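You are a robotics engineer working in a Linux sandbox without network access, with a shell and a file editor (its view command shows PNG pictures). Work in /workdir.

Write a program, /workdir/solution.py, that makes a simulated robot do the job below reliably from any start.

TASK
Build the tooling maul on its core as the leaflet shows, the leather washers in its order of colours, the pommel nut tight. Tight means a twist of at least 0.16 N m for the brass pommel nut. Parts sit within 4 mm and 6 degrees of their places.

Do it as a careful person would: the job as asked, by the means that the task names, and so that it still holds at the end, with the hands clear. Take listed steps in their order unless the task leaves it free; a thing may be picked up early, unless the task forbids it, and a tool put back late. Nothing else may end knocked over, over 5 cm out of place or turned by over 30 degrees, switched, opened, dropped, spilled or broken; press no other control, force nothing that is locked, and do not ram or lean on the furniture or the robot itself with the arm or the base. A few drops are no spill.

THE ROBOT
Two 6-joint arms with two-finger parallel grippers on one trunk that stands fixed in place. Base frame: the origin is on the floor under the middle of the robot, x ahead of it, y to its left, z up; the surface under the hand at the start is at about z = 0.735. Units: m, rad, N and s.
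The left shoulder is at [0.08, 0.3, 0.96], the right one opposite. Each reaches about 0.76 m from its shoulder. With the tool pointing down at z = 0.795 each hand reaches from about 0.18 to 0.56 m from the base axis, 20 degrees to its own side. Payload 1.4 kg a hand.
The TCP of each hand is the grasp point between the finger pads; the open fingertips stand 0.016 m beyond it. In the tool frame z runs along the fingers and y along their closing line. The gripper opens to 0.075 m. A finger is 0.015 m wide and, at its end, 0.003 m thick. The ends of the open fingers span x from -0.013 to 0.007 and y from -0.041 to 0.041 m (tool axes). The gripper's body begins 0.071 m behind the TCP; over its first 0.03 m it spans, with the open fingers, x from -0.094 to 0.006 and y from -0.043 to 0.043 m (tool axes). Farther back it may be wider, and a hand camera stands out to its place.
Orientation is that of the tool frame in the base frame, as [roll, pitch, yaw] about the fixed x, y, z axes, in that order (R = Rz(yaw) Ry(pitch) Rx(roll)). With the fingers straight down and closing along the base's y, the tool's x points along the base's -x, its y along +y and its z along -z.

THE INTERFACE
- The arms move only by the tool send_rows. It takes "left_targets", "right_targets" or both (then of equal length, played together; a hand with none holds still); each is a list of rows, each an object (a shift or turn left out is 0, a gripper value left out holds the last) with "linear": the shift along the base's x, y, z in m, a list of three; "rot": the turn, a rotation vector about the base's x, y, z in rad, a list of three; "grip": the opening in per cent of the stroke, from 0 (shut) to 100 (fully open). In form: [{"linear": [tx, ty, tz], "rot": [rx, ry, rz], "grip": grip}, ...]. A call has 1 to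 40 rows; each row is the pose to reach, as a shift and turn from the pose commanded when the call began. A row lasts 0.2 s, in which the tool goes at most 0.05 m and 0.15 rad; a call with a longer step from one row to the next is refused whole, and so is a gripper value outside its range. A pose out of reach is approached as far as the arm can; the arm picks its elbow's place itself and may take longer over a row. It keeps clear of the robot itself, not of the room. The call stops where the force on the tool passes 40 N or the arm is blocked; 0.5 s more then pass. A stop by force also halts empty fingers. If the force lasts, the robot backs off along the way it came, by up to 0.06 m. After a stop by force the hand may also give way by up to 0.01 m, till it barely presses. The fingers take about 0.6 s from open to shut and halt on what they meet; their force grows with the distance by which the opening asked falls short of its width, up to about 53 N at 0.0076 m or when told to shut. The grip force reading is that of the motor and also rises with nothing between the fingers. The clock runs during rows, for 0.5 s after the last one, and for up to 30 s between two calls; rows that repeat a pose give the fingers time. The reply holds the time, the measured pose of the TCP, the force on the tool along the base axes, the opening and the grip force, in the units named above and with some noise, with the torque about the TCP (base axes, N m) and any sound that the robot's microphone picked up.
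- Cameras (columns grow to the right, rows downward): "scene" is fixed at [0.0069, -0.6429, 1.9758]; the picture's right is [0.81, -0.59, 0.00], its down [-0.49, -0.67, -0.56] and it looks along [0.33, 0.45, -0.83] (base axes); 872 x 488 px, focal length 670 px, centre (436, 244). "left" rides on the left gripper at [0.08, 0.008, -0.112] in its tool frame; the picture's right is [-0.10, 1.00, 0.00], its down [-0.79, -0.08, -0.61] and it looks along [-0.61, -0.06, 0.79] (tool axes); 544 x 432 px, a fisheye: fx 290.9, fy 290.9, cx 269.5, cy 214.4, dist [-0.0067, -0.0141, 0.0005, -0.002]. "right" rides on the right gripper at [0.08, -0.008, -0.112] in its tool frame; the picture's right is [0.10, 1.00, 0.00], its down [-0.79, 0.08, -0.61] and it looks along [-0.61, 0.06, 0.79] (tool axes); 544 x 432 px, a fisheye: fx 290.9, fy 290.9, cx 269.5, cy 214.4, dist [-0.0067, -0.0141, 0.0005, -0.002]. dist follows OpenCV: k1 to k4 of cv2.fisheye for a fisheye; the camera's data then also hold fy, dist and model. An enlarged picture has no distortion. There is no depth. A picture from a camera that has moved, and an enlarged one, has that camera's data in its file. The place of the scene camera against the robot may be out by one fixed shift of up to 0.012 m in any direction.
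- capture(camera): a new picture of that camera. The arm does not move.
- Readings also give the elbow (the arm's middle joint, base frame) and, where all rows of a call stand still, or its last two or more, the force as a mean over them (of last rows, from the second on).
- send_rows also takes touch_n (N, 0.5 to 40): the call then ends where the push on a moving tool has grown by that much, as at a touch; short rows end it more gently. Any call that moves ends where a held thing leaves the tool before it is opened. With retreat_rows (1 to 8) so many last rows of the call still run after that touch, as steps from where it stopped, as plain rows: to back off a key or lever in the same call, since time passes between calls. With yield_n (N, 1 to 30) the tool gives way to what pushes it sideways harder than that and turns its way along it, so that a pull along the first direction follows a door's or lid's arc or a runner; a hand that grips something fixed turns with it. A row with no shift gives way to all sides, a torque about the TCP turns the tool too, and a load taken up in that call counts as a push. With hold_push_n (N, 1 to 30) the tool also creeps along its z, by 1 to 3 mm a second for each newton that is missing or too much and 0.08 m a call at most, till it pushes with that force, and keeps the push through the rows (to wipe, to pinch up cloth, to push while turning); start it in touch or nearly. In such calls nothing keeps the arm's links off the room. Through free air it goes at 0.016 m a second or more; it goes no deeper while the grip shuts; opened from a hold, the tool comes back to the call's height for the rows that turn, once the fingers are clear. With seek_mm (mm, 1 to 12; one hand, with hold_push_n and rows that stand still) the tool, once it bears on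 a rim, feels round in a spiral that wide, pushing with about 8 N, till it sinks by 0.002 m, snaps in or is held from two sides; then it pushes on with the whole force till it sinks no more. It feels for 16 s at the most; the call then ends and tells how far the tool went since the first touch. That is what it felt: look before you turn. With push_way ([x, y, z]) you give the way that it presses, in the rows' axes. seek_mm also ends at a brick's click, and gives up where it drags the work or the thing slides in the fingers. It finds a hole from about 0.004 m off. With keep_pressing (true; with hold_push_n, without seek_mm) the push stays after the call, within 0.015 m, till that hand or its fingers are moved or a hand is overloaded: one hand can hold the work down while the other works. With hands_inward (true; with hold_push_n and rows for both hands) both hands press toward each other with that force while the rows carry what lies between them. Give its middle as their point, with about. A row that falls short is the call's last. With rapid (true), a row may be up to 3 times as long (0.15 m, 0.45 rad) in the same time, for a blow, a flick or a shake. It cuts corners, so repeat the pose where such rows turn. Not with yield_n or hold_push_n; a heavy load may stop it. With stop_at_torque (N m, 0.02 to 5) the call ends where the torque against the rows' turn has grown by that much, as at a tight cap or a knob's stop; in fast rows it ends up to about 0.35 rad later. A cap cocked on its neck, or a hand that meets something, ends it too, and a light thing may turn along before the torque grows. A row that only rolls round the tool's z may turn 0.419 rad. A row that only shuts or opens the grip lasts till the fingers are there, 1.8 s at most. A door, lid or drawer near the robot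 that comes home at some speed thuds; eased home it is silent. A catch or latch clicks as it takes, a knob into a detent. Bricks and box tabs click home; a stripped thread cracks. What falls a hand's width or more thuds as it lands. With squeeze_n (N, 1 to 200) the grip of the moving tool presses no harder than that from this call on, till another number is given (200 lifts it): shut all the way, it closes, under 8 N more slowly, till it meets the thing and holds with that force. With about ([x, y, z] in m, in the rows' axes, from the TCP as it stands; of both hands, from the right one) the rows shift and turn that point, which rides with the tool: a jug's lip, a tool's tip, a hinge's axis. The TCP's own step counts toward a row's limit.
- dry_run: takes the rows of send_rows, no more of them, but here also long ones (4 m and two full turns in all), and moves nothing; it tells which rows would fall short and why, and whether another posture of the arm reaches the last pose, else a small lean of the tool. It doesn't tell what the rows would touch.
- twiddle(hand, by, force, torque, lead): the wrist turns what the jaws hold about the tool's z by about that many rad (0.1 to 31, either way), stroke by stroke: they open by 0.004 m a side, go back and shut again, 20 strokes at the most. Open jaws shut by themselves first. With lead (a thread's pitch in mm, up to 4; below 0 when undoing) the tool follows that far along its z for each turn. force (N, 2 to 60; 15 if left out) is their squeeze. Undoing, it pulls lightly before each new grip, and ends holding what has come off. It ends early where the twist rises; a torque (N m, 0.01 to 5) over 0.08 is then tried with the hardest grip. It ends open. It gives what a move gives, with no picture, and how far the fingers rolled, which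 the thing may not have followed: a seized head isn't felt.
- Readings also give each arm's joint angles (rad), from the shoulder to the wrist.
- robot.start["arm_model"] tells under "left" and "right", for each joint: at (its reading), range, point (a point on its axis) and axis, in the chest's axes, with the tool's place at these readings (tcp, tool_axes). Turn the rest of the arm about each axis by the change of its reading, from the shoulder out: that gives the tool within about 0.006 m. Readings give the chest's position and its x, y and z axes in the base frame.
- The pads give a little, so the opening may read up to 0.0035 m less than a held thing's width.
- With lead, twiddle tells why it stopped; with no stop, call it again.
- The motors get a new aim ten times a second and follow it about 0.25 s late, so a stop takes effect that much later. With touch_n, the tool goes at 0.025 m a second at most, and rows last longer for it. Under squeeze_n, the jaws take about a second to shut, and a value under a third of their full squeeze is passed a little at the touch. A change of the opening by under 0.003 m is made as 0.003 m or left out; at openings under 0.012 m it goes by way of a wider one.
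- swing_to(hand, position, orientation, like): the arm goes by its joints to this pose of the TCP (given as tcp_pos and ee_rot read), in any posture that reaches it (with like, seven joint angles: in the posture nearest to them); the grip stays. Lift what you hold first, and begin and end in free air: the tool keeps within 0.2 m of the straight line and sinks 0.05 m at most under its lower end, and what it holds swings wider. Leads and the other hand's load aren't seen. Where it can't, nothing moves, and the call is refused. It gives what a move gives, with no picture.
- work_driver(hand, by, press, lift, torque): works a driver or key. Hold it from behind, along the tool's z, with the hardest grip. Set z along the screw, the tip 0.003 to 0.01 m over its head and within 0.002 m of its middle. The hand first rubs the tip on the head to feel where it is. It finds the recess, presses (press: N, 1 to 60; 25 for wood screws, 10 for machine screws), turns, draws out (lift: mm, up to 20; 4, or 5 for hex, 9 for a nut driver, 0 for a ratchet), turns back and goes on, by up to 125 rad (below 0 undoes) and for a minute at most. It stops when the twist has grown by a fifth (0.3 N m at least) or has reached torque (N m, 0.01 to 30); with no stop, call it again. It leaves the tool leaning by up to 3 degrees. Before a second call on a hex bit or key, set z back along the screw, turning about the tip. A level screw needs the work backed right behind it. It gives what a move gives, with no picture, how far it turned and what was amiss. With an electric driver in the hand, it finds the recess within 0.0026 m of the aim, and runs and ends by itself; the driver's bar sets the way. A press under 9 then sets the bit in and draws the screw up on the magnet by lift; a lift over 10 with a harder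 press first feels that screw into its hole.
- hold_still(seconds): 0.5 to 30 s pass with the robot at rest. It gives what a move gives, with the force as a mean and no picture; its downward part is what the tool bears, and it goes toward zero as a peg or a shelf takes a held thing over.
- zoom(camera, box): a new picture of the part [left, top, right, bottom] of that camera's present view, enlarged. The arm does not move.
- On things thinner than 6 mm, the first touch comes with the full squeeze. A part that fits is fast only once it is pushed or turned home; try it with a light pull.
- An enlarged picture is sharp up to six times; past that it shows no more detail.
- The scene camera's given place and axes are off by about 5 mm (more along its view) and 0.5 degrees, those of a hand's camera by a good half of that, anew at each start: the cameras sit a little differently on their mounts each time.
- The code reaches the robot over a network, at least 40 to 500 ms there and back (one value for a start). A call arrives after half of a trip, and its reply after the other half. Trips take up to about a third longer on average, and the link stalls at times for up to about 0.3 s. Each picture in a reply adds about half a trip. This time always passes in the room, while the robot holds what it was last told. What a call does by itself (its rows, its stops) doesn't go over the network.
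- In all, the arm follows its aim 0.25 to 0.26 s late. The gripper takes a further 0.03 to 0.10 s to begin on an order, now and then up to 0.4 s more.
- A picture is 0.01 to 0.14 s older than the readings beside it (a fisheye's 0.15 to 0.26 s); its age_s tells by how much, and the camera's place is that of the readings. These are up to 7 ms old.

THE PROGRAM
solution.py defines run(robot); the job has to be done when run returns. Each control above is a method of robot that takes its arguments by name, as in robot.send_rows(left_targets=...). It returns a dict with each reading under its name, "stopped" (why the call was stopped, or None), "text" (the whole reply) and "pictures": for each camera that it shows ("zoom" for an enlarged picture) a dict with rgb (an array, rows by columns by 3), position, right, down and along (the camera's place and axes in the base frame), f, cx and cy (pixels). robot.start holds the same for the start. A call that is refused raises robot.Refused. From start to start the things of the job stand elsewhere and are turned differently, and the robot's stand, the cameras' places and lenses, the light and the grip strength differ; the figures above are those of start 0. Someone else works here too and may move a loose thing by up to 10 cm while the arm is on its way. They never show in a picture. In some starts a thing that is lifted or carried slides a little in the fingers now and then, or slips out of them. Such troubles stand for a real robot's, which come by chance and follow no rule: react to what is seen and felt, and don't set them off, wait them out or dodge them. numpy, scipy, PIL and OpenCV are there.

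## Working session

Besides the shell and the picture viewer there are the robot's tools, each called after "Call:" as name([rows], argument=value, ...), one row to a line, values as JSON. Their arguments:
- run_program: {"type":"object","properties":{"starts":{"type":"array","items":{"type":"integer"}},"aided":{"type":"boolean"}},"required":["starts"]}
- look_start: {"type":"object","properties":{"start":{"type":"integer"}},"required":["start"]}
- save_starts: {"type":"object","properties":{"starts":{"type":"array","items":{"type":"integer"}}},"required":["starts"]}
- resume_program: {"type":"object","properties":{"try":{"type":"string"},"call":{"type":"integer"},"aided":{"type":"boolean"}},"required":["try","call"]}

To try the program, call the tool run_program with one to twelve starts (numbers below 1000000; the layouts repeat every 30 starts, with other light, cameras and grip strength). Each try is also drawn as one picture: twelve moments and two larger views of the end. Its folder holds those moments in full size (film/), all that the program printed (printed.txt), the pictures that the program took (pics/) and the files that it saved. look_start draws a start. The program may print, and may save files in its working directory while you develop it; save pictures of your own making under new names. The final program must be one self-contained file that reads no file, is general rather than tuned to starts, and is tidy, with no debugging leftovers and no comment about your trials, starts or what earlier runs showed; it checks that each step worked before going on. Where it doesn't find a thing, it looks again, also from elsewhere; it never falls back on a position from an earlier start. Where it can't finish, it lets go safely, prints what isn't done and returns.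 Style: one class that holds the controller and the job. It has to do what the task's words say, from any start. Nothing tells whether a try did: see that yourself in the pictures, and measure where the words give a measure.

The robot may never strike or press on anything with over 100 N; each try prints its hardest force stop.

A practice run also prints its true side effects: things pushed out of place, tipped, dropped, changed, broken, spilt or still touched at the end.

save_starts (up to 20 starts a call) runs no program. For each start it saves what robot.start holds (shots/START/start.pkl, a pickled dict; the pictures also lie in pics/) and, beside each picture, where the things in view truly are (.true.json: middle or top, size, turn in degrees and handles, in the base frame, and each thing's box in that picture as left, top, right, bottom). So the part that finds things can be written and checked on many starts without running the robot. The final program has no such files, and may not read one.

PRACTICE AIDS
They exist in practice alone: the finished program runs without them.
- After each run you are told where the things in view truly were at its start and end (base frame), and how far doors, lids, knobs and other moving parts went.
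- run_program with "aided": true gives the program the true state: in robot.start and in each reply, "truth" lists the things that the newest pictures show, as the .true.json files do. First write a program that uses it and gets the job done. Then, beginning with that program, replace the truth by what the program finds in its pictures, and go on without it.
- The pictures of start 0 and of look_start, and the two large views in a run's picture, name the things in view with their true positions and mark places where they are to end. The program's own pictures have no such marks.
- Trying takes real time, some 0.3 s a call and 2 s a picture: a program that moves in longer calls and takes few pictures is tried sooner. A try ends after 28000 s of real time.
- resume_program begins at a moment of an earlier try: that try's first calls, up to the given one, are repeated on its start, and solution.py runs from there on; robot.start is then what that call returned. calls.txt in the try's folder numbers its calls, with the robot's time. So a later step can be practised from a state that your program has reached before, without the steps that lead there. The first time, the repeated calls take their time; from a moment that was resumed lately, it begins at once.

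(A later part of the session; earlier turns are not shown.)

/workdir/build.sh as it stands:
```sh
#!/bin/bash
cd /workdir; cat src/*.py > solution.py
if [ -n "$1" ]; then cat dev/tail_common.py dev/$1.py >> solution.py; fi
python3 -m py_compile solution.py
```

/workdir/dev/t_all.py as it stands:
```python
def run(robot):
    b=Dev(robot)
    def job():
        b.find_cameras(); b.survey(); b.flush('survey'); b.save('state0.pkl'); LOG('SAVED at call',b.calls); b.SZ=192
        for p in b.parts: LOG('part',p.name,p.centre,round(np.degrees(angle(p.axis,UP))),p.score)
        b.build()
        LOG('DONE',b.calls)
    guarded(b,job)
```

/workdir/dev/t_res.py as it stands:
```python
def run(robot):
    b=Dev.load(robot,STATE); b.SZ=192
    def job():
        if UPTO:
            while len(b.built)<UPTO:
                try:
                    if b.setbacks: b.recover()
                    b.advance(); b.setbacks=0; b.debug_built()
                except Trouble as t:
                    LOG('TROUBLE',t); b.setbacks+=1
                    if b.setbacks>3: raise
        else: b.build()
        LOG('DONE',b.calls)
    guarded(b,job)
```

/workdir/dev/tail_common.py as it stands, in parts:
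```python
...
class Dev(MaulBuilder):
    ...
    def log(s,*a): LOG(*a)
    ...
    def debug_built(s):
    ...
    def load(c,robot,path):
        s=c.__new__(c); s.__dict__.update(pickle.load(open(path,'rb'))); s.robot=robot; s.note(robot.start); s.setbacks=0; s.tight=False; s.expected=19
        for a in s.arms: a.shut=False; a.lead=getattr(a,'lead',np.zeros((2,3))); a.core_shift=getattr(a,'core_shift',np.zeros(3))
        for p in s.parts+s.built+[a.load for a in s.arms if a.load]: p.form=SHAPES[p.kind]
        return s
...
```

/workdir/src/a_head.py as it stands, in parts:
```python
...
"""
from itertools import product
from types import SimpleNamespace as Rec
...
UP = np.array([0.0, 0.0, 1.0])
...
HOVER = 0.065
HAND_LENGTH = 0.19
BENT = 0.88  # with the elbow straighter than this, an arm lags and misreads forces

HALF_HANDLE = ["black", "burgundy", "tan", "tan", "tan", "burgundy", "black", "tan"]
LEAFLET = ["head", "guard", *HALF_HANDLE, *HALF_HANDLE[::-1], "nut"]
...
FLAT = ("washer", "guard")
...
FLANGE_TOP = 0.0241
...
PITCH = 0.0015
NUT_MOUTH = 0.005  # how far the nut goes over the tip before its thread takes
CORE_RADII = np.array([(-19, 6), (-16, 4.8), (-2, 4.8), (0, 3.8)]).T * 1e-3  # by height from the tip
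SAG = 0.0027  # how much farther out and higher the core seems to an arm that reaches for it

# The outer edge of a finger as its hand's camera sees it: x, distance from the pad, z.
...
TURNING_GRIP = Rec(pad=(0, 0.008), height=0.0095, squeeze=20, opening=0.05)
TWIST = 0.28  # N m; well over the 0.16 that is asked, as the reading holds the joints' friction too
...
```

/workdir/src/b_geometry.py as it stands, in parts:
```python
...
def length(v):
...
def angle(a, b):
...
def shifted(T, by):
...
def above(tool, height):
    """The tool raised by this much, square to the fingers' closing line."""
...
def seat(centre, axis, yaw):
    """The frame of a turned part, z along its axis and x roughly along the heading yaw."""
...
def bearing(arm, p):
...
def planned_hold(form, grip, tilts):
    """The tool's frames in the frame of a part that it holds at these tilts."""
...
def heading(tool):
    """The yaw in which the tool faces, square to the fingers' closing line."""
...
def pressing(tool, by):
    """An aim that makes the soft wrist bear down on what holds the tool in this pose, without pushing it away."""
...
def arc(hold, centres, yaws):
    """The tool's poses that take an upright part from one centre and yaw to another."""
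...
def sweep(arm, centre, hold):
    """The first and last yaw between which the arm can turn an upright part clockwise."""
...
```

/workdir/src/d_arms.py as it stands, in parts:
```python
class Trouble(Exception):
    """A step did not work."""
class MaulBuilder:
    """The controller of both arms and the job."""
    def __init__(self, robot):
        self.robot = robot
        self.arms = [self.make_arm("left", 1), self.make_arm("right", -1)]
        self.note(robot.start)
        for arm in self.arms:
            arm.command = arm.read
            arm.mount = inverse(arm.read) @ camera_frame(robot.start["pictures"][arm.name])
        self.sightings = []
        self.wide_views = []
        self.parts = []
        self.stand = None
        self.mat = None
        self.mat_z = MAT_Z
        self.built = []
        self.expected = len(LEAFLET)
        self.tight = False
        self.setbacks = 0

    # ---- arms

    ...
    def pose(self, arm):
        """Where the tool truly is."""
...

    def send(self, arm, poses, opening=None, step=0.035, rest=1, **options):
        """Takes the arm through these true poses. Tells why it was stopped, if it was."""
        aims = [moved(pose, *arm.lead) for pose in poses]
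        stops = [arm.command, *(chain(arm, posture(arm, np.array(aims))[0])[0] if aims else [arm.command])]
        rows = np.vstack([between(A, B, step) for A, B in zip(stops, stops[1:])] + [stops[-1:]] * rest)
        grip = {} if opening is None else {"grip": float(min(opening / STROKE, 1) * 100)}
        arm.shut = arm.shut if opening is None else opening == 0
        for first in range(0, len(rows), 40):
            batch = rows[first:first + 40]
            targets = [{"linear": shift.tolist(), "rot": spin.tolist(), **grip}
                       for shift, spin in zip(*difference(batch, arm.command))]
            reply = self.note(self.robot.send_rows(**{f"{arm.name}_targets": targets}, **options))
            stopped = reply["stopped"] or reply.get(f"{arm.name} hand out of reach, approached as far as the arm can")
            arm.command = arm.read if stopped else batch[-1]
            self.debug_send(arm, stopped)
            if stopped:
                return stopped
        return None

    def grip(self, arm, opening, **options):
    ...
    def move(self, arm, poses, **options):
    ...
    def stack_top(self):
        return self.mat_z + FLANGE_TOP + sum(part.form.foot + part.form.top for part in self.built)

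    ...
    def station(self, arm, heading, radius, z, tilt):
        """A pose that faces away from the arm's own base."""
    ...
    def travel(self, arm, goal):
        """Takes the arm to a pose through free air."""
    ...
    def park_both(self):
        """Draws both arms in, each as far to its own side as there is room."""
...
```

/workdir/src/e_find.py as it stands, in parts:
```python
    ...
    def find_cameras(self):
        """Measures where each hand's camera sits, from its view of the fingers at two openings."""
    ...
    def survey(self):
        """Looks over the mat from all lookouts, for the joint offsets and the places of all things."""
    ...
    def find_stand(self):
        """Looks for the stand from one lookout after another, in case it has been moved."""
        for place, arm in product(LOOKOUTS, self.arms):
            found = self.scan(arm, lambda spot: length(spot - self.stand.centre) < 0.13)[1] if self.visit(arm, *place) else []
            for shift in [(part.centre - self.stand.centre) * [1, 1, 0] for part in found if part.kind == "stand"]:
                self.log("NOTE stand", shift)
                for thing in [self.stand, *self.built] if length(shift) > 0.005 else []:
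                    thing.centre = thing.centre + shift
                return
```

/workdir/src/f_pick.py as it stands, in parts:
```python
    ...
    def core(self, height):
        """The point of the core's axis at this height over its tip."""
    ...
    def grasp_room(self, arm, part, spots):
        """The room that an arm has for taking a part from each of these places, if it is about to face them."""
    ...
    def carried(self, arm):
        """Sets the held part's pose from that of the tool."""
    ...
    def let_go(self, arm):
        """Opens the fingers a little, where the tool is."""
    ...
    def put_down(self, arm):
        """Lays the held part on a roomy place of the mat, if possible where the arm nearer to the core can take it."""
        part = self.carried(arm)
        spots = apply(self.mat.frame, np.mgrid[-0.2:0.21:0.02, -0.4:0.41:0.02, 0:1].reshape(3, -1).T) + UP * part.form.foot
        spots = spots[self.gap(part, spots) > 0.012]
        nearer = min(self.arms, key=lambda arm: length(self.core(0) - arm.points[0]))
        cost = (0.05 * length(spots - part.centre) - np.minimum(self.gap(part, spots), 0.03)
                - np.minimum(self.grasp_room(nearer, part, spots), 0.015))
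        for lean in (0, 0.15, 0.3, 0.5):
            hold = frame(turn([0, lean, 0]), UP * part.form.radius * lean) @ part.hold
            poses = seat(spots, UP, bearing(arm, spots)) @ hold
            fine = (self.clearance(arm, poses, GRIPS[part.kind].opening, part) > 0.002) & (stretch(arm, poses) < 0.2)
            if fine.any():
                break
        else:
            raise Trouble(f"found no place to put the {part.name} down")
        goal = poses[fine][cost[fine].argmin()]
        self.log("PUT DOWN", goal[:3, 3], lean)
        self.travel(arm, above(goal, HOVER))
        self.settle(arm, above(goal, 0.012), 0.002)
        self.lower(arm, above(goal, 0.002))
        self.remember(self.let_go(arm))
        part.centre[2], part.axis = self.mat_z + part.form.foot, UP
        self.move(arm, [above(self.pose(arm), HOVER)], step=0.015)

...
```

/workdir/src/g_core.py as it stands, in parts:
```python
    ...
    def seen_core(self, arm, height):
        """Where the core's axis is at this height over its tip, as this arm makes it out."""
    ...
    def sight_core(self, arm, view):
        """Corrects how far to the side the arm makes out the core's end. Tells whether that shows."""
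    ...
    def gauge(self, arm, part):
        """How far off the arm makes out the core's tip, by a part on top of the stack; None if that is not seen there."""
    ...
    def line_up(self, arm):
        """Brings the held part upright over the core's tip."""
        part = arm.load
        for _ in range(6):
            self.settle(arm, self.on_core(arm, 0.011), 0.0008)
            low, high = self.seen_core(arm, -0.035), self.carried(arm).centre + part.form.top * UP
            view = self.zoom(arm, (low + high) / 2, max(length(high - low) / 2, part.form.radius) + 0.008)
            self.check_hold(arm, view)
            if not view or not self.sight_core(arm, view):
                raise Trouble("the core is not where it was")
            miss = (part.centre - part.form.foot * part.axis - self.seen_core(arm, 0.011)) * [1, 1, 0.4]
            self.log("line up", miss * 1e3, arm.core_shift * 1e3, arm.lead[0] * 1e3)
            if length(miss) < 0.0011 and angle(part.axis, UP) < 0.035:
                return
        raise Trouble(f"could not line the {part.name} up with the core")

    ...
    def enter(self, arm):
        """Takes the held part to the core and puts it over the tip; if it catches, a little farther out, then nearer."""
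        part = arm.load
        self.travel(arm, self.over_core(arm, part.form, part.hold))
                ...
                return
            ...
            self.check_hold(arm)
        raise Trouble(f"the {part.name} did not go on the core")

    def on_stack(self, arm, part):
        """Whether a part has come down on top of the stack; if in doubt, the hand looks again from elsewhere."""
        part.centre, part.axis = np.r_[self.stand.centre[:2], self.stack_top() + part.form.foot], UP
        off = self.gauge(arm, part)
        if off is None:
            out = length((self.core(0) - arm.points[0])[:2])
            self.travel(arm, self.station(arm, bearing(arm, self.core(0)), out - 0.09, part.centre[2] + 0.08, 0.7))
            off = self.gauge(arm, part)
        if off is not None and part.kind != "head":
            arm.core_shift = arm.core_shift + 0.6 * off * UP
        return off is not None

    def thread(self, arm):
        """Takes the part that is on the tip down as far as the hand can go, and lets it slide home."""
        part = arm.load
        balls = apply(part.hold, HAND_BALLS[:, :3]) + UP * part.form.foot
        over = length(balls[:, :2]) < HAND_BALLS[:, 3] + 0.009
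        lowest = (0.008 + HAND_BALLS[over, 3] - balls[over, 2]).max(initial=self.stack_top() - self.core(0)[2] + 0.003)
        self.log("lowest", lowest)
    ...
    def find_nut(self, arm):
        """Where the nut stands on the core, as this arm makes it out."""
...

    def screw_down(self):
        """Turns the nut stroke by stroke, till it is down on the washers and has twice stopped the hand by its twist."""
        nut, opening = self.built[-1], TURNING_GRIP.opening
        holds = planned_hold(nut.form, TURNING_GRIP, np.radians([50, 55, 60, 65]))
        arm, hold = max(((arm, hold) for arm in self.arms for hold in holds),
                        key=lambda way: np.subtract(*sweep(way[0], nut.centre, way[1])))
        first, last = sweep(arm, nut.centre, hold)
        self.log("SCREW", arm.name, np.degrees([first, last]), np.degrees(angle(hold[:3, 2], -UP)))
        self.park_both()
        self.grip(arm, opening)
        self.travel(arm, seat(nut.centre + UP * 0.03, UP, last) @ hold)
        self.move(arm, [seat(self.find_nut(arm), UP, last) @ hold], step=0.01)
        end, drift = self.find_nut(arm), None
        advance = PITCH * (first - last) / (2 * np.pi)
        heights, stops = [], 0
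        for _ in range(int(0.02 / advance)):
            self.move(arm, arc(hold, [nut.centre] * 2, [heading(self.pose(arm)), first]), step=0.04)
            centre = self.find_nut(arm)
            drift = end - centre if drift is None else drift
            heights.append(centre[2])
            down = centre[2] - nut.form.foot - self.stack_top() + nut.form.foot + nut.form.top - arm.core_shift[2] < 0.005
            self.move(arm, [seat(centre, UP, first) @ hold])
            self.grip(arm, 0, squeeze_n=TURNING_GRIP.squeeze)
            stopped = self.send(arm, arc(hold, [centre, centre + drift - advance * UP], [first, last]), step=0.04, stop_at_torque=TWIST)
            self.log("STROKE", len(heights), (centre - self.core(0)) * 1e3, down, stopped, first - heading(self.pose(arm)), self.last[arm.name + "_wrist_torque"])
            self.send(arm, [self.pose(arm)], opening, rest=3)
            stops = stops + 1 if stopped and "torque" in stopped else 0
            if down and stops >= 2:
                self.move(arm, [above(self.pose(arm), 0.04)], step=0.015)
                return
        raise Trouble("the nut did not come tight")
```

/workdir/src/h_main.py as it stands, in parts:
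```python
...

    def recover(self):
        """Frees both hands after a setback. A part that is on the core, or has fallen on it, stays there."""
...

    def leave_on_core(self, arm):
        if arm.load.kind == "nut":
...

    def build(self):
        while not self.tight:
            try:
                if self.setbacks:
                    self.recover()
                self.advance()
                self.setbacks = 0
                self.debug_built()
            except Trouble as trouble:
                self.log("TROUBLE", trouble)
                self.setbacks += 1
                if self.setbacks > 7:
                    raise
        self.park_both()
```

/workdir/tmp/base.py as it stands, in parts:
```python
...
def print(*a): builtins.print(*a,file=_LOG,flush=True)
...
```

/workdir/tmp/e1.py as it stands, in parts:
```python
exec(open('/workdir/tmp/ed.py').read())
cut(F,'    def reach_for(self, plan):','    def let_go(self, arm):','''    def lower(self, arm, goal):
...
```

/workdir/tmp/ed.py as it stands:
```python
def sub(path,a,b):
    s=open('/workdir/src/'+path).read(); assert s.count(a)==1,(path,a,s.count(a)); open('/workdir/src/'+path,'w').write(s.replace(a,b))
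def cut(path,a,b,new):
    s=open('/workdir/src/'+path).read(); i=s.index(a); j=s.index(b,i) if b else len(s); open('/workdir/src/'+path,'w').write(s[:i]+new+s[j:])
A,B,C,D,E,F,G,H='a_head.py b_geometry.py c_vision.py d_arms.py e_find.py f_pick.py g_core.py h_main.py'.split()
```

```bash
cd /workdir; cat > tmp/e2.py <<'E'
exec(open('/workdir/tmp/ed.py').read())
sub(D,'''        return self.mat_z + FLANGE_TOP + sum(part.form.foot + part.form.top for part in self.built)''',
'''        return self.mat_z + FLANGE_TOP + sum(part.form.foot + part.form.top for part in self.built if part.kind != "nut")''')
sub(D,'''        self.setbacks = 0

''','''        self.core_lost = False
        self.setbacks = 0

''')
sub(D,'''    def send(self, arm, poses''','''    def main_arm(self):
        """The arm that is nearer to the core."""
        return min(self.arms, key=lambda arm: length(self.core(0) - arm.points[0]))

    def send(self, arm, poses''')
sub(F,'''        nearer = min(self.arms, key=lambda arm: length(self.core(0) - arm.points[0]))
''','')
sub(F,'self.grasp_room(nearer, part, spots)','self.grasp_room(self.main_arm(), part, spots)')
sub(F,'if possible where the arm nearer to the core can take it','if possible where the main arm can take it')
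sub(G,'''            if not view or not self.sight_core(arm, view):
                raise''','''            self.core_lost = not view or not self.sight_core(arm, view)
            if self.core_lost:
                raise''')
sub(G,'''        raise Trouble(f"the {part.name} did not go on the core")''','''        self.core_lost = True
        raise Trouble(f"the {part.name} did not go on the core")''')
cut(G,'    def on_stack(self','    def thread(self','''    def on_stack(self, arm, part):
        """Whether a part has come down on top of the stack; if in doubt, the hand looks again from elsewhere."""
        height = self.stack_top() + part.form.foot + (NUT_TRAVEL / 2 + NUT_GAP) * (part.kind == "nut")
        part.centre, part.axis = np.r_[self.stand.centre[:2], height], UP
        off = self.gauge(arm, part)
        if off is None:
            out = length((self.core(0) - arm.points[0])[:2])
            self.travel(arm, self.station(arm, bearing(arm, self.core(0)), out - 0.09, height + 0.08, 0.7))
            off = self.gauge(arm, part)
        if off is None:
            return False
        if part.kind in FLAT:
            arm.core_shift = arm.core_shift + 0.6 * off * UP
        elif part.kind == "nut":
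            part.centre = part.centre + arm.core_shift + off
        return True

''')
sub(A,'''NUT_MOUTH = 0.005  # how far the nut goes over the tip before its thread takes
''','''NUT_MOUTH = 0.005  # how far the nut goes over the tip before its thread takes
NUT_TRAVEL = 6 * PITCH
NUT_GAP = 0.0015
''')
cut(G,'    def screw_down(self',None,'''    def screw_down(self):
        """Turns the nut stroke by stroke, till it is down on the washers and has twice stopped the hand by its twist.

        After a setback the fingers squeeze harder and press the nut down."""
        nut, opening = self.built[-1], TURNING_GRIP.opening
        holds = planned_hold(nut.form, TURNING_GRIP, np.radians([50, 55, 60, 65]))
        arm, hold = max(product(self.arms, holds), key=lambda way: np.subtract(*sweep(way[0], nut.centre, way[1])))
        first, last = sweep(arm, nut.centre, hold)
        self.log("SCREW", arm.name, np.degrees([first, last]), np.degrees(angle(hold[:3, 2], -UP)))
        self.park_both()
        self.grip(arm, opening)
        self.travel(arm, seat(nut.centre + UP * 0.03, UP, last) @ hold)
        self.move(arm, [seat(self.find_nut(arm), UP, last) @ hold], step=0.01)
        end, drift = self.find_nut(arm), None
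        advance = PITCH * (first - last) / (2 * np.pi)
        heights, stops = [], 0
        while len(heights) * advance < 0.005 or heights[-int(0.005 / advance)] - heights[-1] > 0.0015:
            self.move(arm, arc(hold, [nut.centre] * 2, [heading(self.pose(arm)), first]), step=0.04)
            centre = self.find_nut(arm)
            drift = end - centre if drift is None else drift
            heights.append(centre[2])
            down = centre[2] - arm.core_shift[2] - nut.form.foot - self.stack_top() < NUT_GAP + 0.0035
            self.move(arm, [seat(centre, UP, first) @ hold])
            self.grip(arm, 0, squeeze_n=TURNING_GRIP.squeeze + 5 * self.setbacks)
            stroke = arc(pressing(hold, 0.003 * bool(self.setbacks)), [centre, centre + drift - advance * UP], [first, last])
            stopped = self.send(arm, stroke, step=0.04, stop_at_torque=TWIST)
            self.log("STROKE", len(heights), (centre - self.core(0)) * 1e3, down, stopped, first - heading(self.pose(arm)), self.last[arm.name + "_wrist_torque"])
            self.send(arm, [self.pose(arm)], opening, rest=3)
            stops = stops + 1 if stopped and "torque" in stopped else 0
            if down and stops >= 2:
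                self.move(arm, [above(self.pose(arm), 0.04)], step=0.015)
                return
        raise Trouble("the nut did not come tight")

''')
cut(H,'    def recover(self','    def leave_on_core(self','''    def free_hand(self, arm):
        """Empties a hand and takes it off the mat. A part that is on the core, or has fallen on it, stays there."""
        part = arm.load and self.carried(arm)
        off = part and part.centre - self.seen_core(arm, part.form.foot)
        if part and self.holds(arm, part):
            if length(off[:2]) > 0.012 or off[2] > -0.004:
                self.put_down(arm)
            else:
                self.leave_on_core(arm)
            return
        arm.load, arm.lead = None, np.zeros((2, 3))
        self.send(arm, [self.pose(arm)], arm.opening + 0.015 * (arm.shut and arm.opening > 0.005), rest=3)
        low = self.mat_z + 0.09 - self.pose(arm)[2, 3]
        if low > 0:
            self.send(arm, [above(self.pose(arm), low)], step=0.015)
        if part and length(off[:2]) < 0.04 and self.on_stack(arm, part):
            self.built.append(part)

    def recover(self):
        """Frees both hands after a setback, and looks again at what is in doubt."""
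        for arm in self.arms:
            self.free_hand(arm)
        if self.core_lost:
            self.park_both()
            self.find_stand()
        if len(self.built) == len(LEAFLET) and self.setbacks > 1:
            self.park_both()
            if not self.on_stack(self.main_arm(), self.built[-1]):
                self.built.pop()

''')
sub(E,'''                    thing.centre = thing.centre + shift
                return
''','''                    thing.centre = thing.centre + shift
                self.core_lost = False
                return
''')
E
python3 tmp/e2.py; sed -i 's/s.setbacks=0; s.tight=False;/s.setbacks=0; s.tight=False; s.core_lost=False;/' dev/tail_common.py; ./build.sh t_all; grep -h STROKE runs/037_start46/log.txt | cut -c1-150
```

```text
STROKE 1 [ 0.3494 -1.6877  8.3079] False None 2.26 [0.02, -0.05, 0.07]
STROKE 2 [ 0.7107 -1.3439  7.6986] False None 2.2587 [-0.1, 0.0, 0.06]
STROKE 3 [ 0.4181 -0.9375  7.2141] False None 2.2646 [0.06, -0.04, 0.04]
STROKE 4 [ 0.0673 -1.5152  6.5633] False None 2.2632 [0.0, 0.0, 0.02]
STROKE 5 [ 0.217  -1.445   6.2552] False None 2.264 [-0.11, -0.04, 0.06]
STROKE 6 [ 0.1097 -1.4228  5.8489] False None 2.2651 [-0.09, -0.15, 0.06]
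STROKE 7 [ 0.6067 -1.593   4.8971] False None 2.2607 [0.01, -0.08, 0.04]
STROKE 8 [ 0.1265 -1.1053  4.5072] False None 2.2658 [0.04, -0.01, 0.08]
STROKE 9 [ 0.061  -1.5542  3.7708] False None 2.263 [0.01, -0.04, 0.0]
STROKE 10 [ 0.334  -1.3946  3.6288] False None 2.262 [0.1, 0.05, 0.03]
STROKE 11 [ 0.0323 -1.4438  2.7448] False None 2.2609 [0.12, -0.01, 0.07]
STROKE 12 [-0.0928 -1.5292  2.2525] True None 2.2625 [-0.11, -0.12, 0.03]
STROKE 13 [ 0.1666 -1.6689  1.6799] True None 2.2589 [0.03, -0.12, 0.05]
STROKE 14 [-0.0133 -1.6076  1.1972] True None 2.2632 [-0.01, -0.07, 0.04]
STROKE 15 [-0.2055 -1.8711  1.0301] True None 2.2586 [0.03, -0.05, 0.02]
STROKE 16 [ 0.0729 -1.7237  0.1529] True None 2.2629 [-0.11, -0.1, 0.16]
STROKE 17 [ 0.3202 -1.7951 -0.4664] True stopped in row 3 (left hand): the torque grew by the amount asked; the commanded pose is now the measured one
STROKE 18 [-0.0137 -1.9327 -0.3155] True stopped in row 3 (left hand): the torque grew by the amount asked; the commanded pose is now the measured one
```

```bash
cd /workdir; cat > tmp/e3.py <<'E'
exec(open('/workdir/tmp/ed.py').read())
cut(H,'    def build(self',None,'''    def build(self):
        while not self.tight:
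            try:
                if self.setbacks:
                    self.recover()
                self.advance()
                self.setbacks = 0
                self.debug_built()
            except (Trouble, self.robot.Refused) as trouble:
                self.log("TROUBLE", trouble)
                self.setbacks += 1
                if self.setbacks > MOST_SETBACKS:
                    raise

    def withdraw(self):
        """Ends with both hands empty and clear of the work. What cannot be laid down elsewhere is set down below the hand."""
        for arm in self.arms:
            with suppress(Trouble):
                self.free_hand(arm)
            if arm.load:
                drop = self.carried(arm).centre[2] - arm.load.form.foot - self.mat_z
                self.send(arm, [shifted(self.pose(arm), -drop * UP)], step=0.005, touch_n=12)
                self.let_go(arm)
                self.send(arm, [above(self.pose(arm), HOVER)], step=0.015)
        with suppress(Trouble):
            self.park_both()

    def work(self):
        try:
            self.find_cameras()
            self.survey()
            self.build()
            print("The maul is built and its pommel nut is tight.")
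        except Exception as error:
            left = [f"put on the {name}" for name in LEAFLET[len(self.built):]] + ["tighten the nut"]
            print(f"Gave up, as {error}. Not done: {', '.join(left)}.")
        self.withdraw()


def run(robot):
    MaulBuilder(robot).work()
''')
sub(A,'from itertools import product','from contextlib import suppress\nfrom itertools import product')
sub(A,'HAND_LENGTH = 0.19\n','HAND_LENGTH = 0.19\nMOST_SETBACKS = 9  # in a row, on one step\n')
E
python3 tmp/e3.py; sed -i 's/        b.build()$/        b.build(); b.withdraw()/; s/else: b.build()/else: b.build(); b.withdraw()/' dev/t_all.py dev/t_res.py; ./build.sh t_all
```

```text
(no output)
```

Call:
run_program(starts=[53,55,56,57,58,59,47,50])

```text
start 53: the program ran to its end; ended at 1294 s after 932 calls; force stops 0; side effects: none; picture: runs/038_start53/film.png
truly, at the start (base frame, m): cream maul head middle [0.564, 0.23, 0.777], turned -91.0 degrees; brass guard middle [0.487, 0.165, 0.75], turned 19.0 degrees; black leather washer middle [0.581, 0.091, 0.748], turned -144.0 degrees; burgundy leather washer middle [0.328, -0.214, 0.748], turned -60.0 degrees; tan leather washer middle [0.339, 0.258, 0.748], turned -49.0 degrees; tan leather washer middle [0.43, -0.131, 0.748], turned 25.0 degrees; tan leather washer middle [0.345, 0.326, 0.748], turned -34.0 degrees; burgundy leather washer middle [0.646, -0.098, 0.748], turned -134.0 degrees; black leather washer middle [0.622, 0.154, 0.748], turned 23.0 degrees; tan leather washer middle [0.551, 0.395, 0.748], turned 17.0 degrees; tan leather washer middle [0.416, 0.347, 0.748], turned -64.0 degrees; black leather washer middle [0.409, 0.047, 0.748], turned 61.0 degrees; burgundy leather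 washer middle [0.321, -0.101, 0.746], turned -38.0 degrees; tan leather washer middle [0.574, 0.324, 0.748], turned 167.0 degrees; tan leather washer middle [0.336, 0.013, 0.748], turned -13.0 degrees; tan leather washer middle [0.409, 0.412, 0.748], turned 161.0 degrees
truly, at the end (base frame, m): cream maul head middle [0.5, 0.057, 0.801], turned -115.0 degrees; brass guard middle [0.5, 0.057, 0.84], turned 9.0 degrees; black leather washer middle [0.5, 0.057, 0.969], turned -97.0 degrees; burgundy leather washer middle [0.5, 0.056, 0.858], turned -57.0 degrees; tan leather washer middle [0.5, 0.057, 0.937], turned -51.0 degrees; tan leather washer middle [0.5, 0.057, 0.881], turned 41.0 degrees; tan leather washer middle [0.5, 0.057, 0.913], turned -88.0 degrees; burgundy leather washer middle [0.5, 0.057, 0.961], turned -94.0 degrees; black leather washer middle [0.5, 0.057, 0.897], turned -4.0 degrees; tan leather washer middle [0.5, 0.057, 0.945], turned -22.0 degrees; tan leather washer middle [0.5, 0.057, 0.866], turned -96.0 degrees; black leather washer middle [0.5, 0.057, 0.85], turned 70.0 degrees; burgundy leather washer middle [0.5, 0.057, 0.929], turned -10.0 degrees; tan leather washer middle [0.5, 0.057, 0.953], turned 128.0 degrees; tan leather washer middle [0.5, 0.057, 0.874], turned -7.0 degrees; tan leather washer middle [0.5, 0.057, 0.905], turned 105.0 degrees

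start 55: the program ran to its end; ended at 1362 s after 909 calls; force stops 0; side effects: none; picture: runs/038_start55/film.png
truly, at the start (base frame, m): cream maul head middle [0.601, 0.172, 0.777], turned -95.0 degrees; brass guard middle [0.449, 0.175, 0.75], turned -177.0 degrees; black leather washer middle [0.489, 0.368, 0.748], turned -158.0 degrees; burgundy leather washer middle [0.338, 0.002, 0.748], turned 169.0 degrees; tan leather washer middle [0.634, 0.354, 0.748], turned 98.0 degrees; tan leather washer middle [0.316, 0.071, 0.745], turned -91.0 degrees; tan leather washer middle [0.601, 0.108, 0.748], turned 86.0 degrees; burgundy leather washer middle [0.546, -0.228, 0.748], turned -83.0 degrees; black leather washer middle [0.347, 0.273, 0.748], turned -68.0 degrees; tan leather washer middle [0.556, 0.241, 0.748], turned -15.0 degrees; tan leather washer middle [0.573, 0.049, 0.748], turned -14.0 degrees; black leather washer middle [0.41, -0.225, 0.748], turned 60.0 degrees; burgundy leather washer middle [0.468, -0.143, 0.748], turned -4.0 degrees; tan leather washer middle [0.397, 0.362, 0.748], turned -3.0 degrees; tan leather washer middle [0.313, -0.08, 0.744], turned -122.0 degrees; tan leather washer middle [0.314, 0.203, 0.744], turned 24.0 degrees
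truly, at the end (base frame, m): cream maul head middle [0.5, 0.057, 0.801], turned -102.0 degrees; brass guard middle [0.5, 0.057, 0.84], turned 179.0 degrees; black leather washer middle [0.5, 0.057, 0.969], turned 162.0 degrees; burgundy leather washer middle [0.501, 0.057, 0.889], turned -175.0 degrees; tan leather washer middle [0.501, 0.057, 0.913], turned 62.0 degrees; tan leather washer middle [0.5, 0.057, 0.905], turned -125.0 degrees; tan leather washer middle [0.5, 0.057, 0.937], turned 84.0 degrees; burgundy leather washer middle [0.5, 0.057, 0.961], turned -54.0 degrees; black leather washer middle [0.5, 0.057, 0.921], turned -67.0 degrees; tan leather washer middle [0.5, 0.057, 0.874], turned -39.0 degrees; tan leather washer middle [0.5, 0.057, 0.953], turned 6.0 degrees; black leather washer middle [0.5, 0.057, 0.85], turned 74.0 degrees; burgundy leather washer middle [0.5, 0.057, 0.929], turned 14.0 degrees; tan leather washer middle [0.5, 0.057, 0.866], turned -45.0 degrees; tan leather washer middle [0.501, 0.057, 0.881], turned -88.0 degrees; tan leather washer middle [0.5, 0.056, 0.945], turned -15.0 degrees

start 56: the program ran to its end; ended at 1305 s after 953 calls; force stops 0; side effects: none; picture: runs/038_start56/film.png
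truly, at the start (base frame, m): cream maul head middle [0.566, 0.132, 0.777], turned 173.0 degrees; brass guard middle [0.332, -0.147, 0.75], turned -28.0 degrees; black leather washer middle [0.507, 0.239, 0.748], turned 95.0 degrees; burgundy leather washer middle [0.623, -0.203, 0.748], turned 82.0 degrees; tan leather washer middle [0.352, 0.133, 0.748], turned -46.0 degrees; tan leather washer middle [0.388, -0.286, 0.748], turned 40.0 degrees; tan leather washer middle [0.633, 0.224, 0.748], turned -94.0 degrees; burgundy leather washer middle [0.418, -0.215, 0.748], turned -151.0 degrees; black leather washer middle [0.423, -0.009, 0.748], turned -54.0 degrees; tan leather washer middle [0.634, 0.3, 0.748], turned 92.0 degrees; tan leather washer middle [0.639, 0.11, 0.748], turned -92.0 degrees; black leather washer middle [0.56, -0.283, 0.748], turned -24.0 degrees; burgundy leather washer middle [0.59, -0.083, 0.748], turned 25.0 degrees; tan leather washer middle [0.399, 0.374, 0.748], turned 21.0 degrees; tan leather washer middle [0.331, 0.062, 0.748], turned -161.0 degrees; tan leather washer middle [0.457, 0.255, 0.748], turned 98.0 degrees
truly, at the end (base frame, m): cream maul head middle [0.5, 0.057, 0.801], turned 164.0 degrees; brass guard middle [0.5, 0.057, 0.84], turned -31.0 degrees; black leather washer middle [0.5, 0.057, 0.897], turned 72.0 degrees; burgundy leather washer middle [0.5, 0.057, 0.929], turned 104.0 degrees; tan leather washer middle [0.5, 0.057, 0.866], turned -54.0 degrees; tan leather washer middle [0.5, 0.057, 0.905], turned 84.0 degrees; tan leather washer middle [0.5, 0.057, 0.945], turned -117.0 degrees; burgundy leather washer middle [0.5, 0.057, 0.858], turned -121.0 degrees; black leather washer middle [0.5,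 0.057, 0.921], turned -57.0 degrees; tan leather washer middle [0.5, 0.057, 0.937], turned 61.0 degrees; tan leather washer middle [0.5, 0.057, 0.953], turned -98.0 degrees; black leather washer middle [0.5, 0.057, 0.969], turned 15.0 degrees; burgundy leather washer middle [0.5, 0.057, 0.961], turned 40.0 degrees; tan leather washer middle [0.5, 0.057, 0.913], turned -8.0 degrees; tan leather washer middle [0.5, 0.057, 0.881], turned -143.0 degrees; tan leather washer middle [0.5, 0.057, 0.874], turned 37.0 degrees

start 57: the program ran to its end; ended at 1277 s after 911 calls; force stops 0; side effects: none; picture: runs/038_start57/film.png
truly, at the start (base frame, m): cream maul head middle [0.53, 0.372, 0.777], turned -79.0 degrees; brass guard middle [0.603, -0.051, 0.75], turned 87.0 degrees; black leather washer middle [0.593, 0.045, 0.748], turned -51.0 degrees; burgundy leather washer middle [0.414, -0.066, 0.748], turned -103.0 degrees; tan leather washer middle [0.346, 0.484, 0.748], turned -52.0 degrees; tan leather washer middle [0.444, -0.181, 0.748], turned 48.0 degrees; tan leather washer middle [0.65, 0.232, 0.748], turned 97.0 degrees; burgundy leather washer middle [0.542, 0.227, 0.748], turned 6.0 degrees; black leather washer middle [0.44, 0.044, 0.748], turned -51.0 degrees; tan leather washer middle [0.337, 0.296, 0.748], turned -156.0 degrees; tan leather washer middle [0.571, 0.14, 0.748], turned -177.0 degrees; black leather washer middle [0.515, -0.099, 0.748], turned -136.0 degrees; burgundy leather washer middle [0.55, -0.164, 0.748], turned -105.0 degrees; tan leather washer middle [0.639, 0.337, 0.748], turned 169.0 degrees; tan leather washer middle [0.511, -0.006, 0.748], turned -28.0 degrees; tan leather washer middle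 [0.472, 0.472, 0.748], turned 136.0 degrees
truly, at the end (base frame, m): cream maul head middle [0.5, 0.157, 0.801], turned -104.0 degrees; brass guard middle [0.5, 0.157, 0.84], turned 104.0 degrees; black leather washer middle [0.5, 0.157, 0.969], turned -52.0 degrees; burgundy leather washer middle [0.5, 0.157, 0.889], turned -63.0 degrees; tan leather washer middle [0.5, 0.157, 0.866], turned -100.0 degrees; tan leather washer middle [0.5, 0.157, 0.937], turned 84.0 degrees; tan leather washer middle [0.5, 0.157, 0.945], turned 97.0 degrees; burgundy leather washer middle [0.5, 0.157, 0.961], turned 57.0 degrees; black leather washer middle [0.5, 0.157, 0.85], turned -40.0 degrees; tan leather washer middle [0.5, 0.157, 0.913], turned -140.0 degrees; tan leather washer middle [0.5, 0.157, 0.953], turned 149.0 degrees; black leather washer middle [0.5, 0.157, 0.921], turned -111.0 degrees; burgundy leather washer middle [0.5, 0.157, 0.929], turned -79.0 degrees; tan leather washer middle [0.5, 0.157, 0.905], turned 143.0 degrees; tan leather washer middle [0.499, 0.157, 0.881], turned -9.0 degrees; tan leather washer middle [0.5, 0.157, 0.874], turned 97.0 degrees

start 58: the program ran to its end; ended at 1656 s after 999 calls; force stops 0; side effects: none; picture: runs/038_start58/film.png
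truly, at the start (base frame, m): cream maul head middle [0.623, 0.0, 0.777], turned 3.0 degrees; brass guard middle [0.339, -0.292, 0.75], turned 109.0 degrees; black leather washer middle [0.446, 0.253, 0.748], turned 160.0 degrees; burgundy leather washer middle [0.535, -0.343, 0.748], turned 32.0 degrees; tan leather washer middle [0.44, 0.149, 0.748], turned 128.0 degrees; tan leather washer middle [0.617, 0.069, 0.748], turned 11.0 degrees; tan leather washer middle [0.338, 0.06, 0.748], turned 66.0 degrees; burgundy leather washer middle [0.531, -0.114, 0.748], turned -176.0 degrees; black leather washer middle [0.449, 0.312, 0.748], turned -154.0 degrees; tan leather washer middle [0.56, -0.028, 0.748], turned 77.0 degrees; tan leather washer middle [0.646, 0.168, 0.748], turned -122.0 degrees; black leather washer middle [0.343, -0.032, 0.748], turned 0.0 degrees; burgundy leather washer middle [0.473, -0.168, 0.748], turned 41.0 degrees; tan leather washer middle [0.316, 0.237, 0.745], turned 110.0 degrees; tan leather washer middle [0.645, -0.101, 0.748], turned -146.0 degrees; tan leather washer middle [0.413, 0.039, 0.748], turned 21.0 degrees
truly, at the end (base frame, m): cream maul head middle [0.5, 0.007, 0.801], turned 19.0 degrees; brass guard middle [0.5, 0.007, 0.84], turned 173.0 degrees; black leather washer middle [0.5, 0.007, 0.897], turned 94.0 degrees; burgundy leather washer middle [0.5, 0.007, 0.961], turned 81.0 degrees; tan leather washer middle [0.5, 0.007, 0.874], turned 107.0 degrees; tan leather washer middle [0.5, 0.007, 0.905], turned -10.0 degrees; tan leather washer middle [0.5, 0.007, 0.881], turned 51.0 degrees; burgundy leather washer middle [0.499, 0.007, 0.929], turned -167.0 degrees; black leather washer middle [0.5, 0.007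, 0.921], turned 170.0 degrees; tan leather washer middle [0.5, 0.007, 0.953], turned 59.0 degrees; tan leather washer middle [0.5, 0.007, 0.937], turned -145.0 degrees; black leather washer middle [0.5, 0.007, 0.85], turned -7.0 degrees; burgundy leather washer middle [0.499, 0.007, 0.889], turned 58.0 degrees; tan leather washer middle [0.5, 0.007, 0.913], turned 74.0 degrees; tan leather washer middle [0.5, 0.007, 0.945], turned -110.0 degrees; tan leather washer middle [0.5, 0.007, 0.866], turned 25.0 degrees

start 59: the program ran to its end; ended at 1310 s after 900 calls; force stops 0; side effects: none; picture: runs/038_start59/film.png
truly, at the start (base frame, m): cream maul head middle [0.518, 0.244, 0.777], turned -179.0 degrees; brass guard middle [0.396, -0.124, 0.75], turned 81.0 degrees; black leather washer middle [0.348, 0.334, 0.748], turned 121.0 degrees; burgundy leather washer middle [0.455, -0.216, 0.748], turned -79.0 degrees; tan leather washer middle [0.401, 0.256, 0.748], turned 46.0 degrees; tan leather washer middle [0.364, -0.054, 0.748], turned -150.0 degrees; tan leather washer middle [0.606, 0.026, 0.748], turned 129.0 degrees; burgundy leather washer middle [0.521, -0.218, 0.748], turned 93.0 degrees; black leather washer middle [0.407, 0.119, 0.748], turned 152.0 degrees; tan leather washer middle [0.598, 0.323, 0.748], turned 53.0 degrees; tan leather washer middle [0.62, 0.218, 0.748], turned 170.0 degrees; black leather washer middle [0.469, -0.285, 0.748], turned 67.0 degrees; burgundy leather washer middle [0.543, -0.308, 0.748], turned -129.0 degrees; tan leather washer middle [0.535, 0.41, 0.748], turned -177.0 degrees; tan leather washer middle [0.577, 0.154, 0.748], turned 57.0 degrees; tan leather washer middle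 [0.33, 0.11, 0.748], turned -29.0 degrees
truly, at the end (base frame, m): cream maul head middle [0.5, 0.057, 0.801], turned 171.0 degrees; brass guard middle [0.5, 0.056, 0.84], turned 94.0 degrees; black leather washer middle [0.5, 0.056, 0.897], turned 67.0 degrees; burgundy leather washer middle [0.5, 0.057, 0.889], turned -50.0 degrees; tan leather washer middle [0.5, 0.056, 0.866], turned 26.0 degrees; tan leather washer middle [0.5, 0.056, 0.881], turned -149.0 degrees; tan leather washer middle [0.5, 0.057, 0.953], turned 128.0 degrees; burgundy leather washer middle [0.5, 0.057, 0.929], turned 111.0 degrees; black leather washer middle [0.5, 0.056, 0.85], turned 152.0 degrees; tan leather washer middle [0.5, 0.057, 0.945], turned -7.0 degrees; tan leather washer middle [0.5, 0.057, 0.913], turned 151.0 degrees; black leather washer middle [0.501, 0.057, 0.921], turned 107.0 degrees; burgundy leather washer middle [0.501, 0.057, 0.961], turned -57.0 degrees; tan leather washer middle [0.5, 0.056, 0.937], turned 128.0 degrees; tan leather washer middle [0.5, 0.057, 0.905], turned 40.0 degrees; tan leather washer middle [0.5, 0.056, 0.874], turned -9.0 degrees

start 47: the program ran to its end; ended at 1452 s after 1210 calls; force stops 0; side effects: none; picture: runs/038_start47/film.png
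truly, at the start (base frame, m): cream maul head middle [0.5, 0.228, 0.777], turned -64.0 degrees; brass guard middle [0.625, -0.004, 0.75], turned 96.0 degrees; black leather washer middle [0.441, 0.446, 0.748], turned 104.0 degrees; burgundy leather washer middle [0.455, -0.221, 0.748], turned -111.0 degrees; tan leather washer middle [0.372, 0.277, 0.748], turned -13.0 degrees; tan leather washer middle [0.337, -0.001, 0.748], turned -170.0 degrees; tan leather washer middle [0.53, 0.46, 0.748], turned 119.0 degrees; burgundy leather washer middle [0.327, -0.066, 0.748], turned 179.0 degrees; black leather washer middle [0.566, 0.034, 0.748], turned 165.0 degrees; tan leather washer middle [0.313, 0.251, 0.744], turned 81.0 degrees; tan leather washer middle [0.386, 0.16, 0.748], turned -133.0 degrees; black leather washer middle [0.515, -0.188, 0.748], turned -116.0 degrees; burgundy leather washer middle [0.415, -0.162, 0.748], turned -40.0 degrees; tan leather washer middle [0.625, 0.386, 0.748], turned -97.0 degrees; tan leather washer middle [0.336, -0.149, 0.748], turned 72.0 degrees; tan leather washer middle [0.441, 0.354, 0.748], turned 99.0 degrees
truly, at the end (base frame, m): cream maul head middle [0.499, 0.107, 0.801], turned -79.0 degrees; brass guard middle [0.5, 0.107, 0.84], turned 81.0 degrees; black leather washer middle [0.5, 0.107, 0.85], turned 59.0 degrees; burgundy leather washer middle [0.5, 0.107, 0.961], turned -93.0 degrees; tan leather washer middle [0.5, 0.107, 0.866], turned -33.0 degrees; tan leather washer middle [0.5, 0.107, 0.905], turned -135.0 degrees; tan leather washer middle [0.499, 0.107, 0.937], turned 66.0 degrees; burgundy leather washer middle [0.5, 0.107, 0.858], turned -150.0 degrees; black leather washer middle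 [0.5, 0.107, 0.921], turned 134.0 degrees; tan leather washer middle [0.499, 0.107, 0.953], turned 117.0 degrees; tan leather washer middle [0.5, 0.107, 0.881], turned -136.0 degrees; black leather washer middle [0.515, -0.188, 0.748], turned -116.0 degrees; burgundy leather washer middle [0.5, 0.107, 0.929], turned 2.0 degrees; tan leather washer middle [0.5, 0.107, 0.945], turned -136.0 degrees; tan leather washer middle [0.5, 0.107, 0.913], turned 107.0 degrees; tan leather washer middle [0.5, 0.107, 0.874], turned 67.0 degrees
FAILED 17 <run_path>.Trouble: the black is no longer where it was

start 50: the program ran to its end; ended at 1662 s after 988 calls; force stops 0; side effects: none; picture: runs/038_start50/film.png
truly, at the start (base frame, m): cream maul head middle [0.594, 0.191, 0.777], turned 20.0 degrees; brass guard middle [0.531, -0.254, 0.75], turned 138.0 degrees; black leather washer middle [0.379, 0.23, 0.748], turned 148.0 degrees; burgundy leather washer middle [0.552, -0.034, 0.748], turned -147.0 degrees; tan leather washer middle [0.524, 0.409, 0.748], turned -128.0 degrees; tan leather washer middle [0.578, 0.125, 0.748], turned -173.0 degrees; tan leather washer middle [0.522, 0.479, 0.747], turned -32.0 degrees; burgundy leather washer middle [0.644, 0.12, 0.748], turned 97.0 degrees; black leather washer middle [0.37, 0.058, 0.748], turned 39.0 degrees; tan leather washer middle [0.581, 0.421, 0.748], turned 5.0 degrees; tan leather washer middle [0.575, 0.344, 0.748], turned -104.0 degrees; black leather washer middle [0.323, -0.048, 0.747], turned 126.0 degrees; burgundy leather washer middle [0.532, -0.139, 0.748], turned 174.0 degrees; tan leather washer middle [0.434, 0.466, 0.748], turned -157.0 degrees; tan leather washer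 middle [0.477, -0.017, 0.748], turned 169.0 degrees; tan leather washer middle [0.336, 0.294, 0.748], turned 117.0 degrees
truly, at the end (base frame, m): cream maul head middle [0.5, 0.107, 0.801], turned 9.0 degrees; brass guard middle [0.5, 0.107, 0.84], turned -158.0 degrees; black leather washer middle [0.5, 0.107, 0.85], turned 135.0 degrees; burgundy leather washer middle [0.5, 0.107, 0.889], turned -135.0 degrees; tan leather washer middle [0.5, 0.107, 0.866], turned -163.0 degrees; tan leather washer middle [0.5, 0.107, 0.953], turned -92.0 degrees; tan leather washer middle [0.5, 0.107, 0.945], turned -137.0 degrees; burgundy leather washer middle [0.5, 0.107, 0.961], turned 100.0 degrees; black leather washer middle [0.5, 0.107, 0.921], turned 45.0 degrees; tan leather washer middle [0.5, 0.107, 0.881], turned -32.0 degrees; tan leather washer middle [0.5, 0.107, 0.905], turned -135.0 degrees; black leather washer middle [0.5, 0.107, 0.969], turned 177.0 degrees; burgundy leather washer middle [0.5, 0.107, 0.929], turned -166.0 degrees; tan leather washer middle [0.5, 0.107, 0.874], turned 147.0 degrees; tan leather washer middle [0.5, 0.107, 0.913], turned 179.0 degrees; tan leather washer middle [0.5, 0.107, 0.937], turned 137.0 degrees
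```

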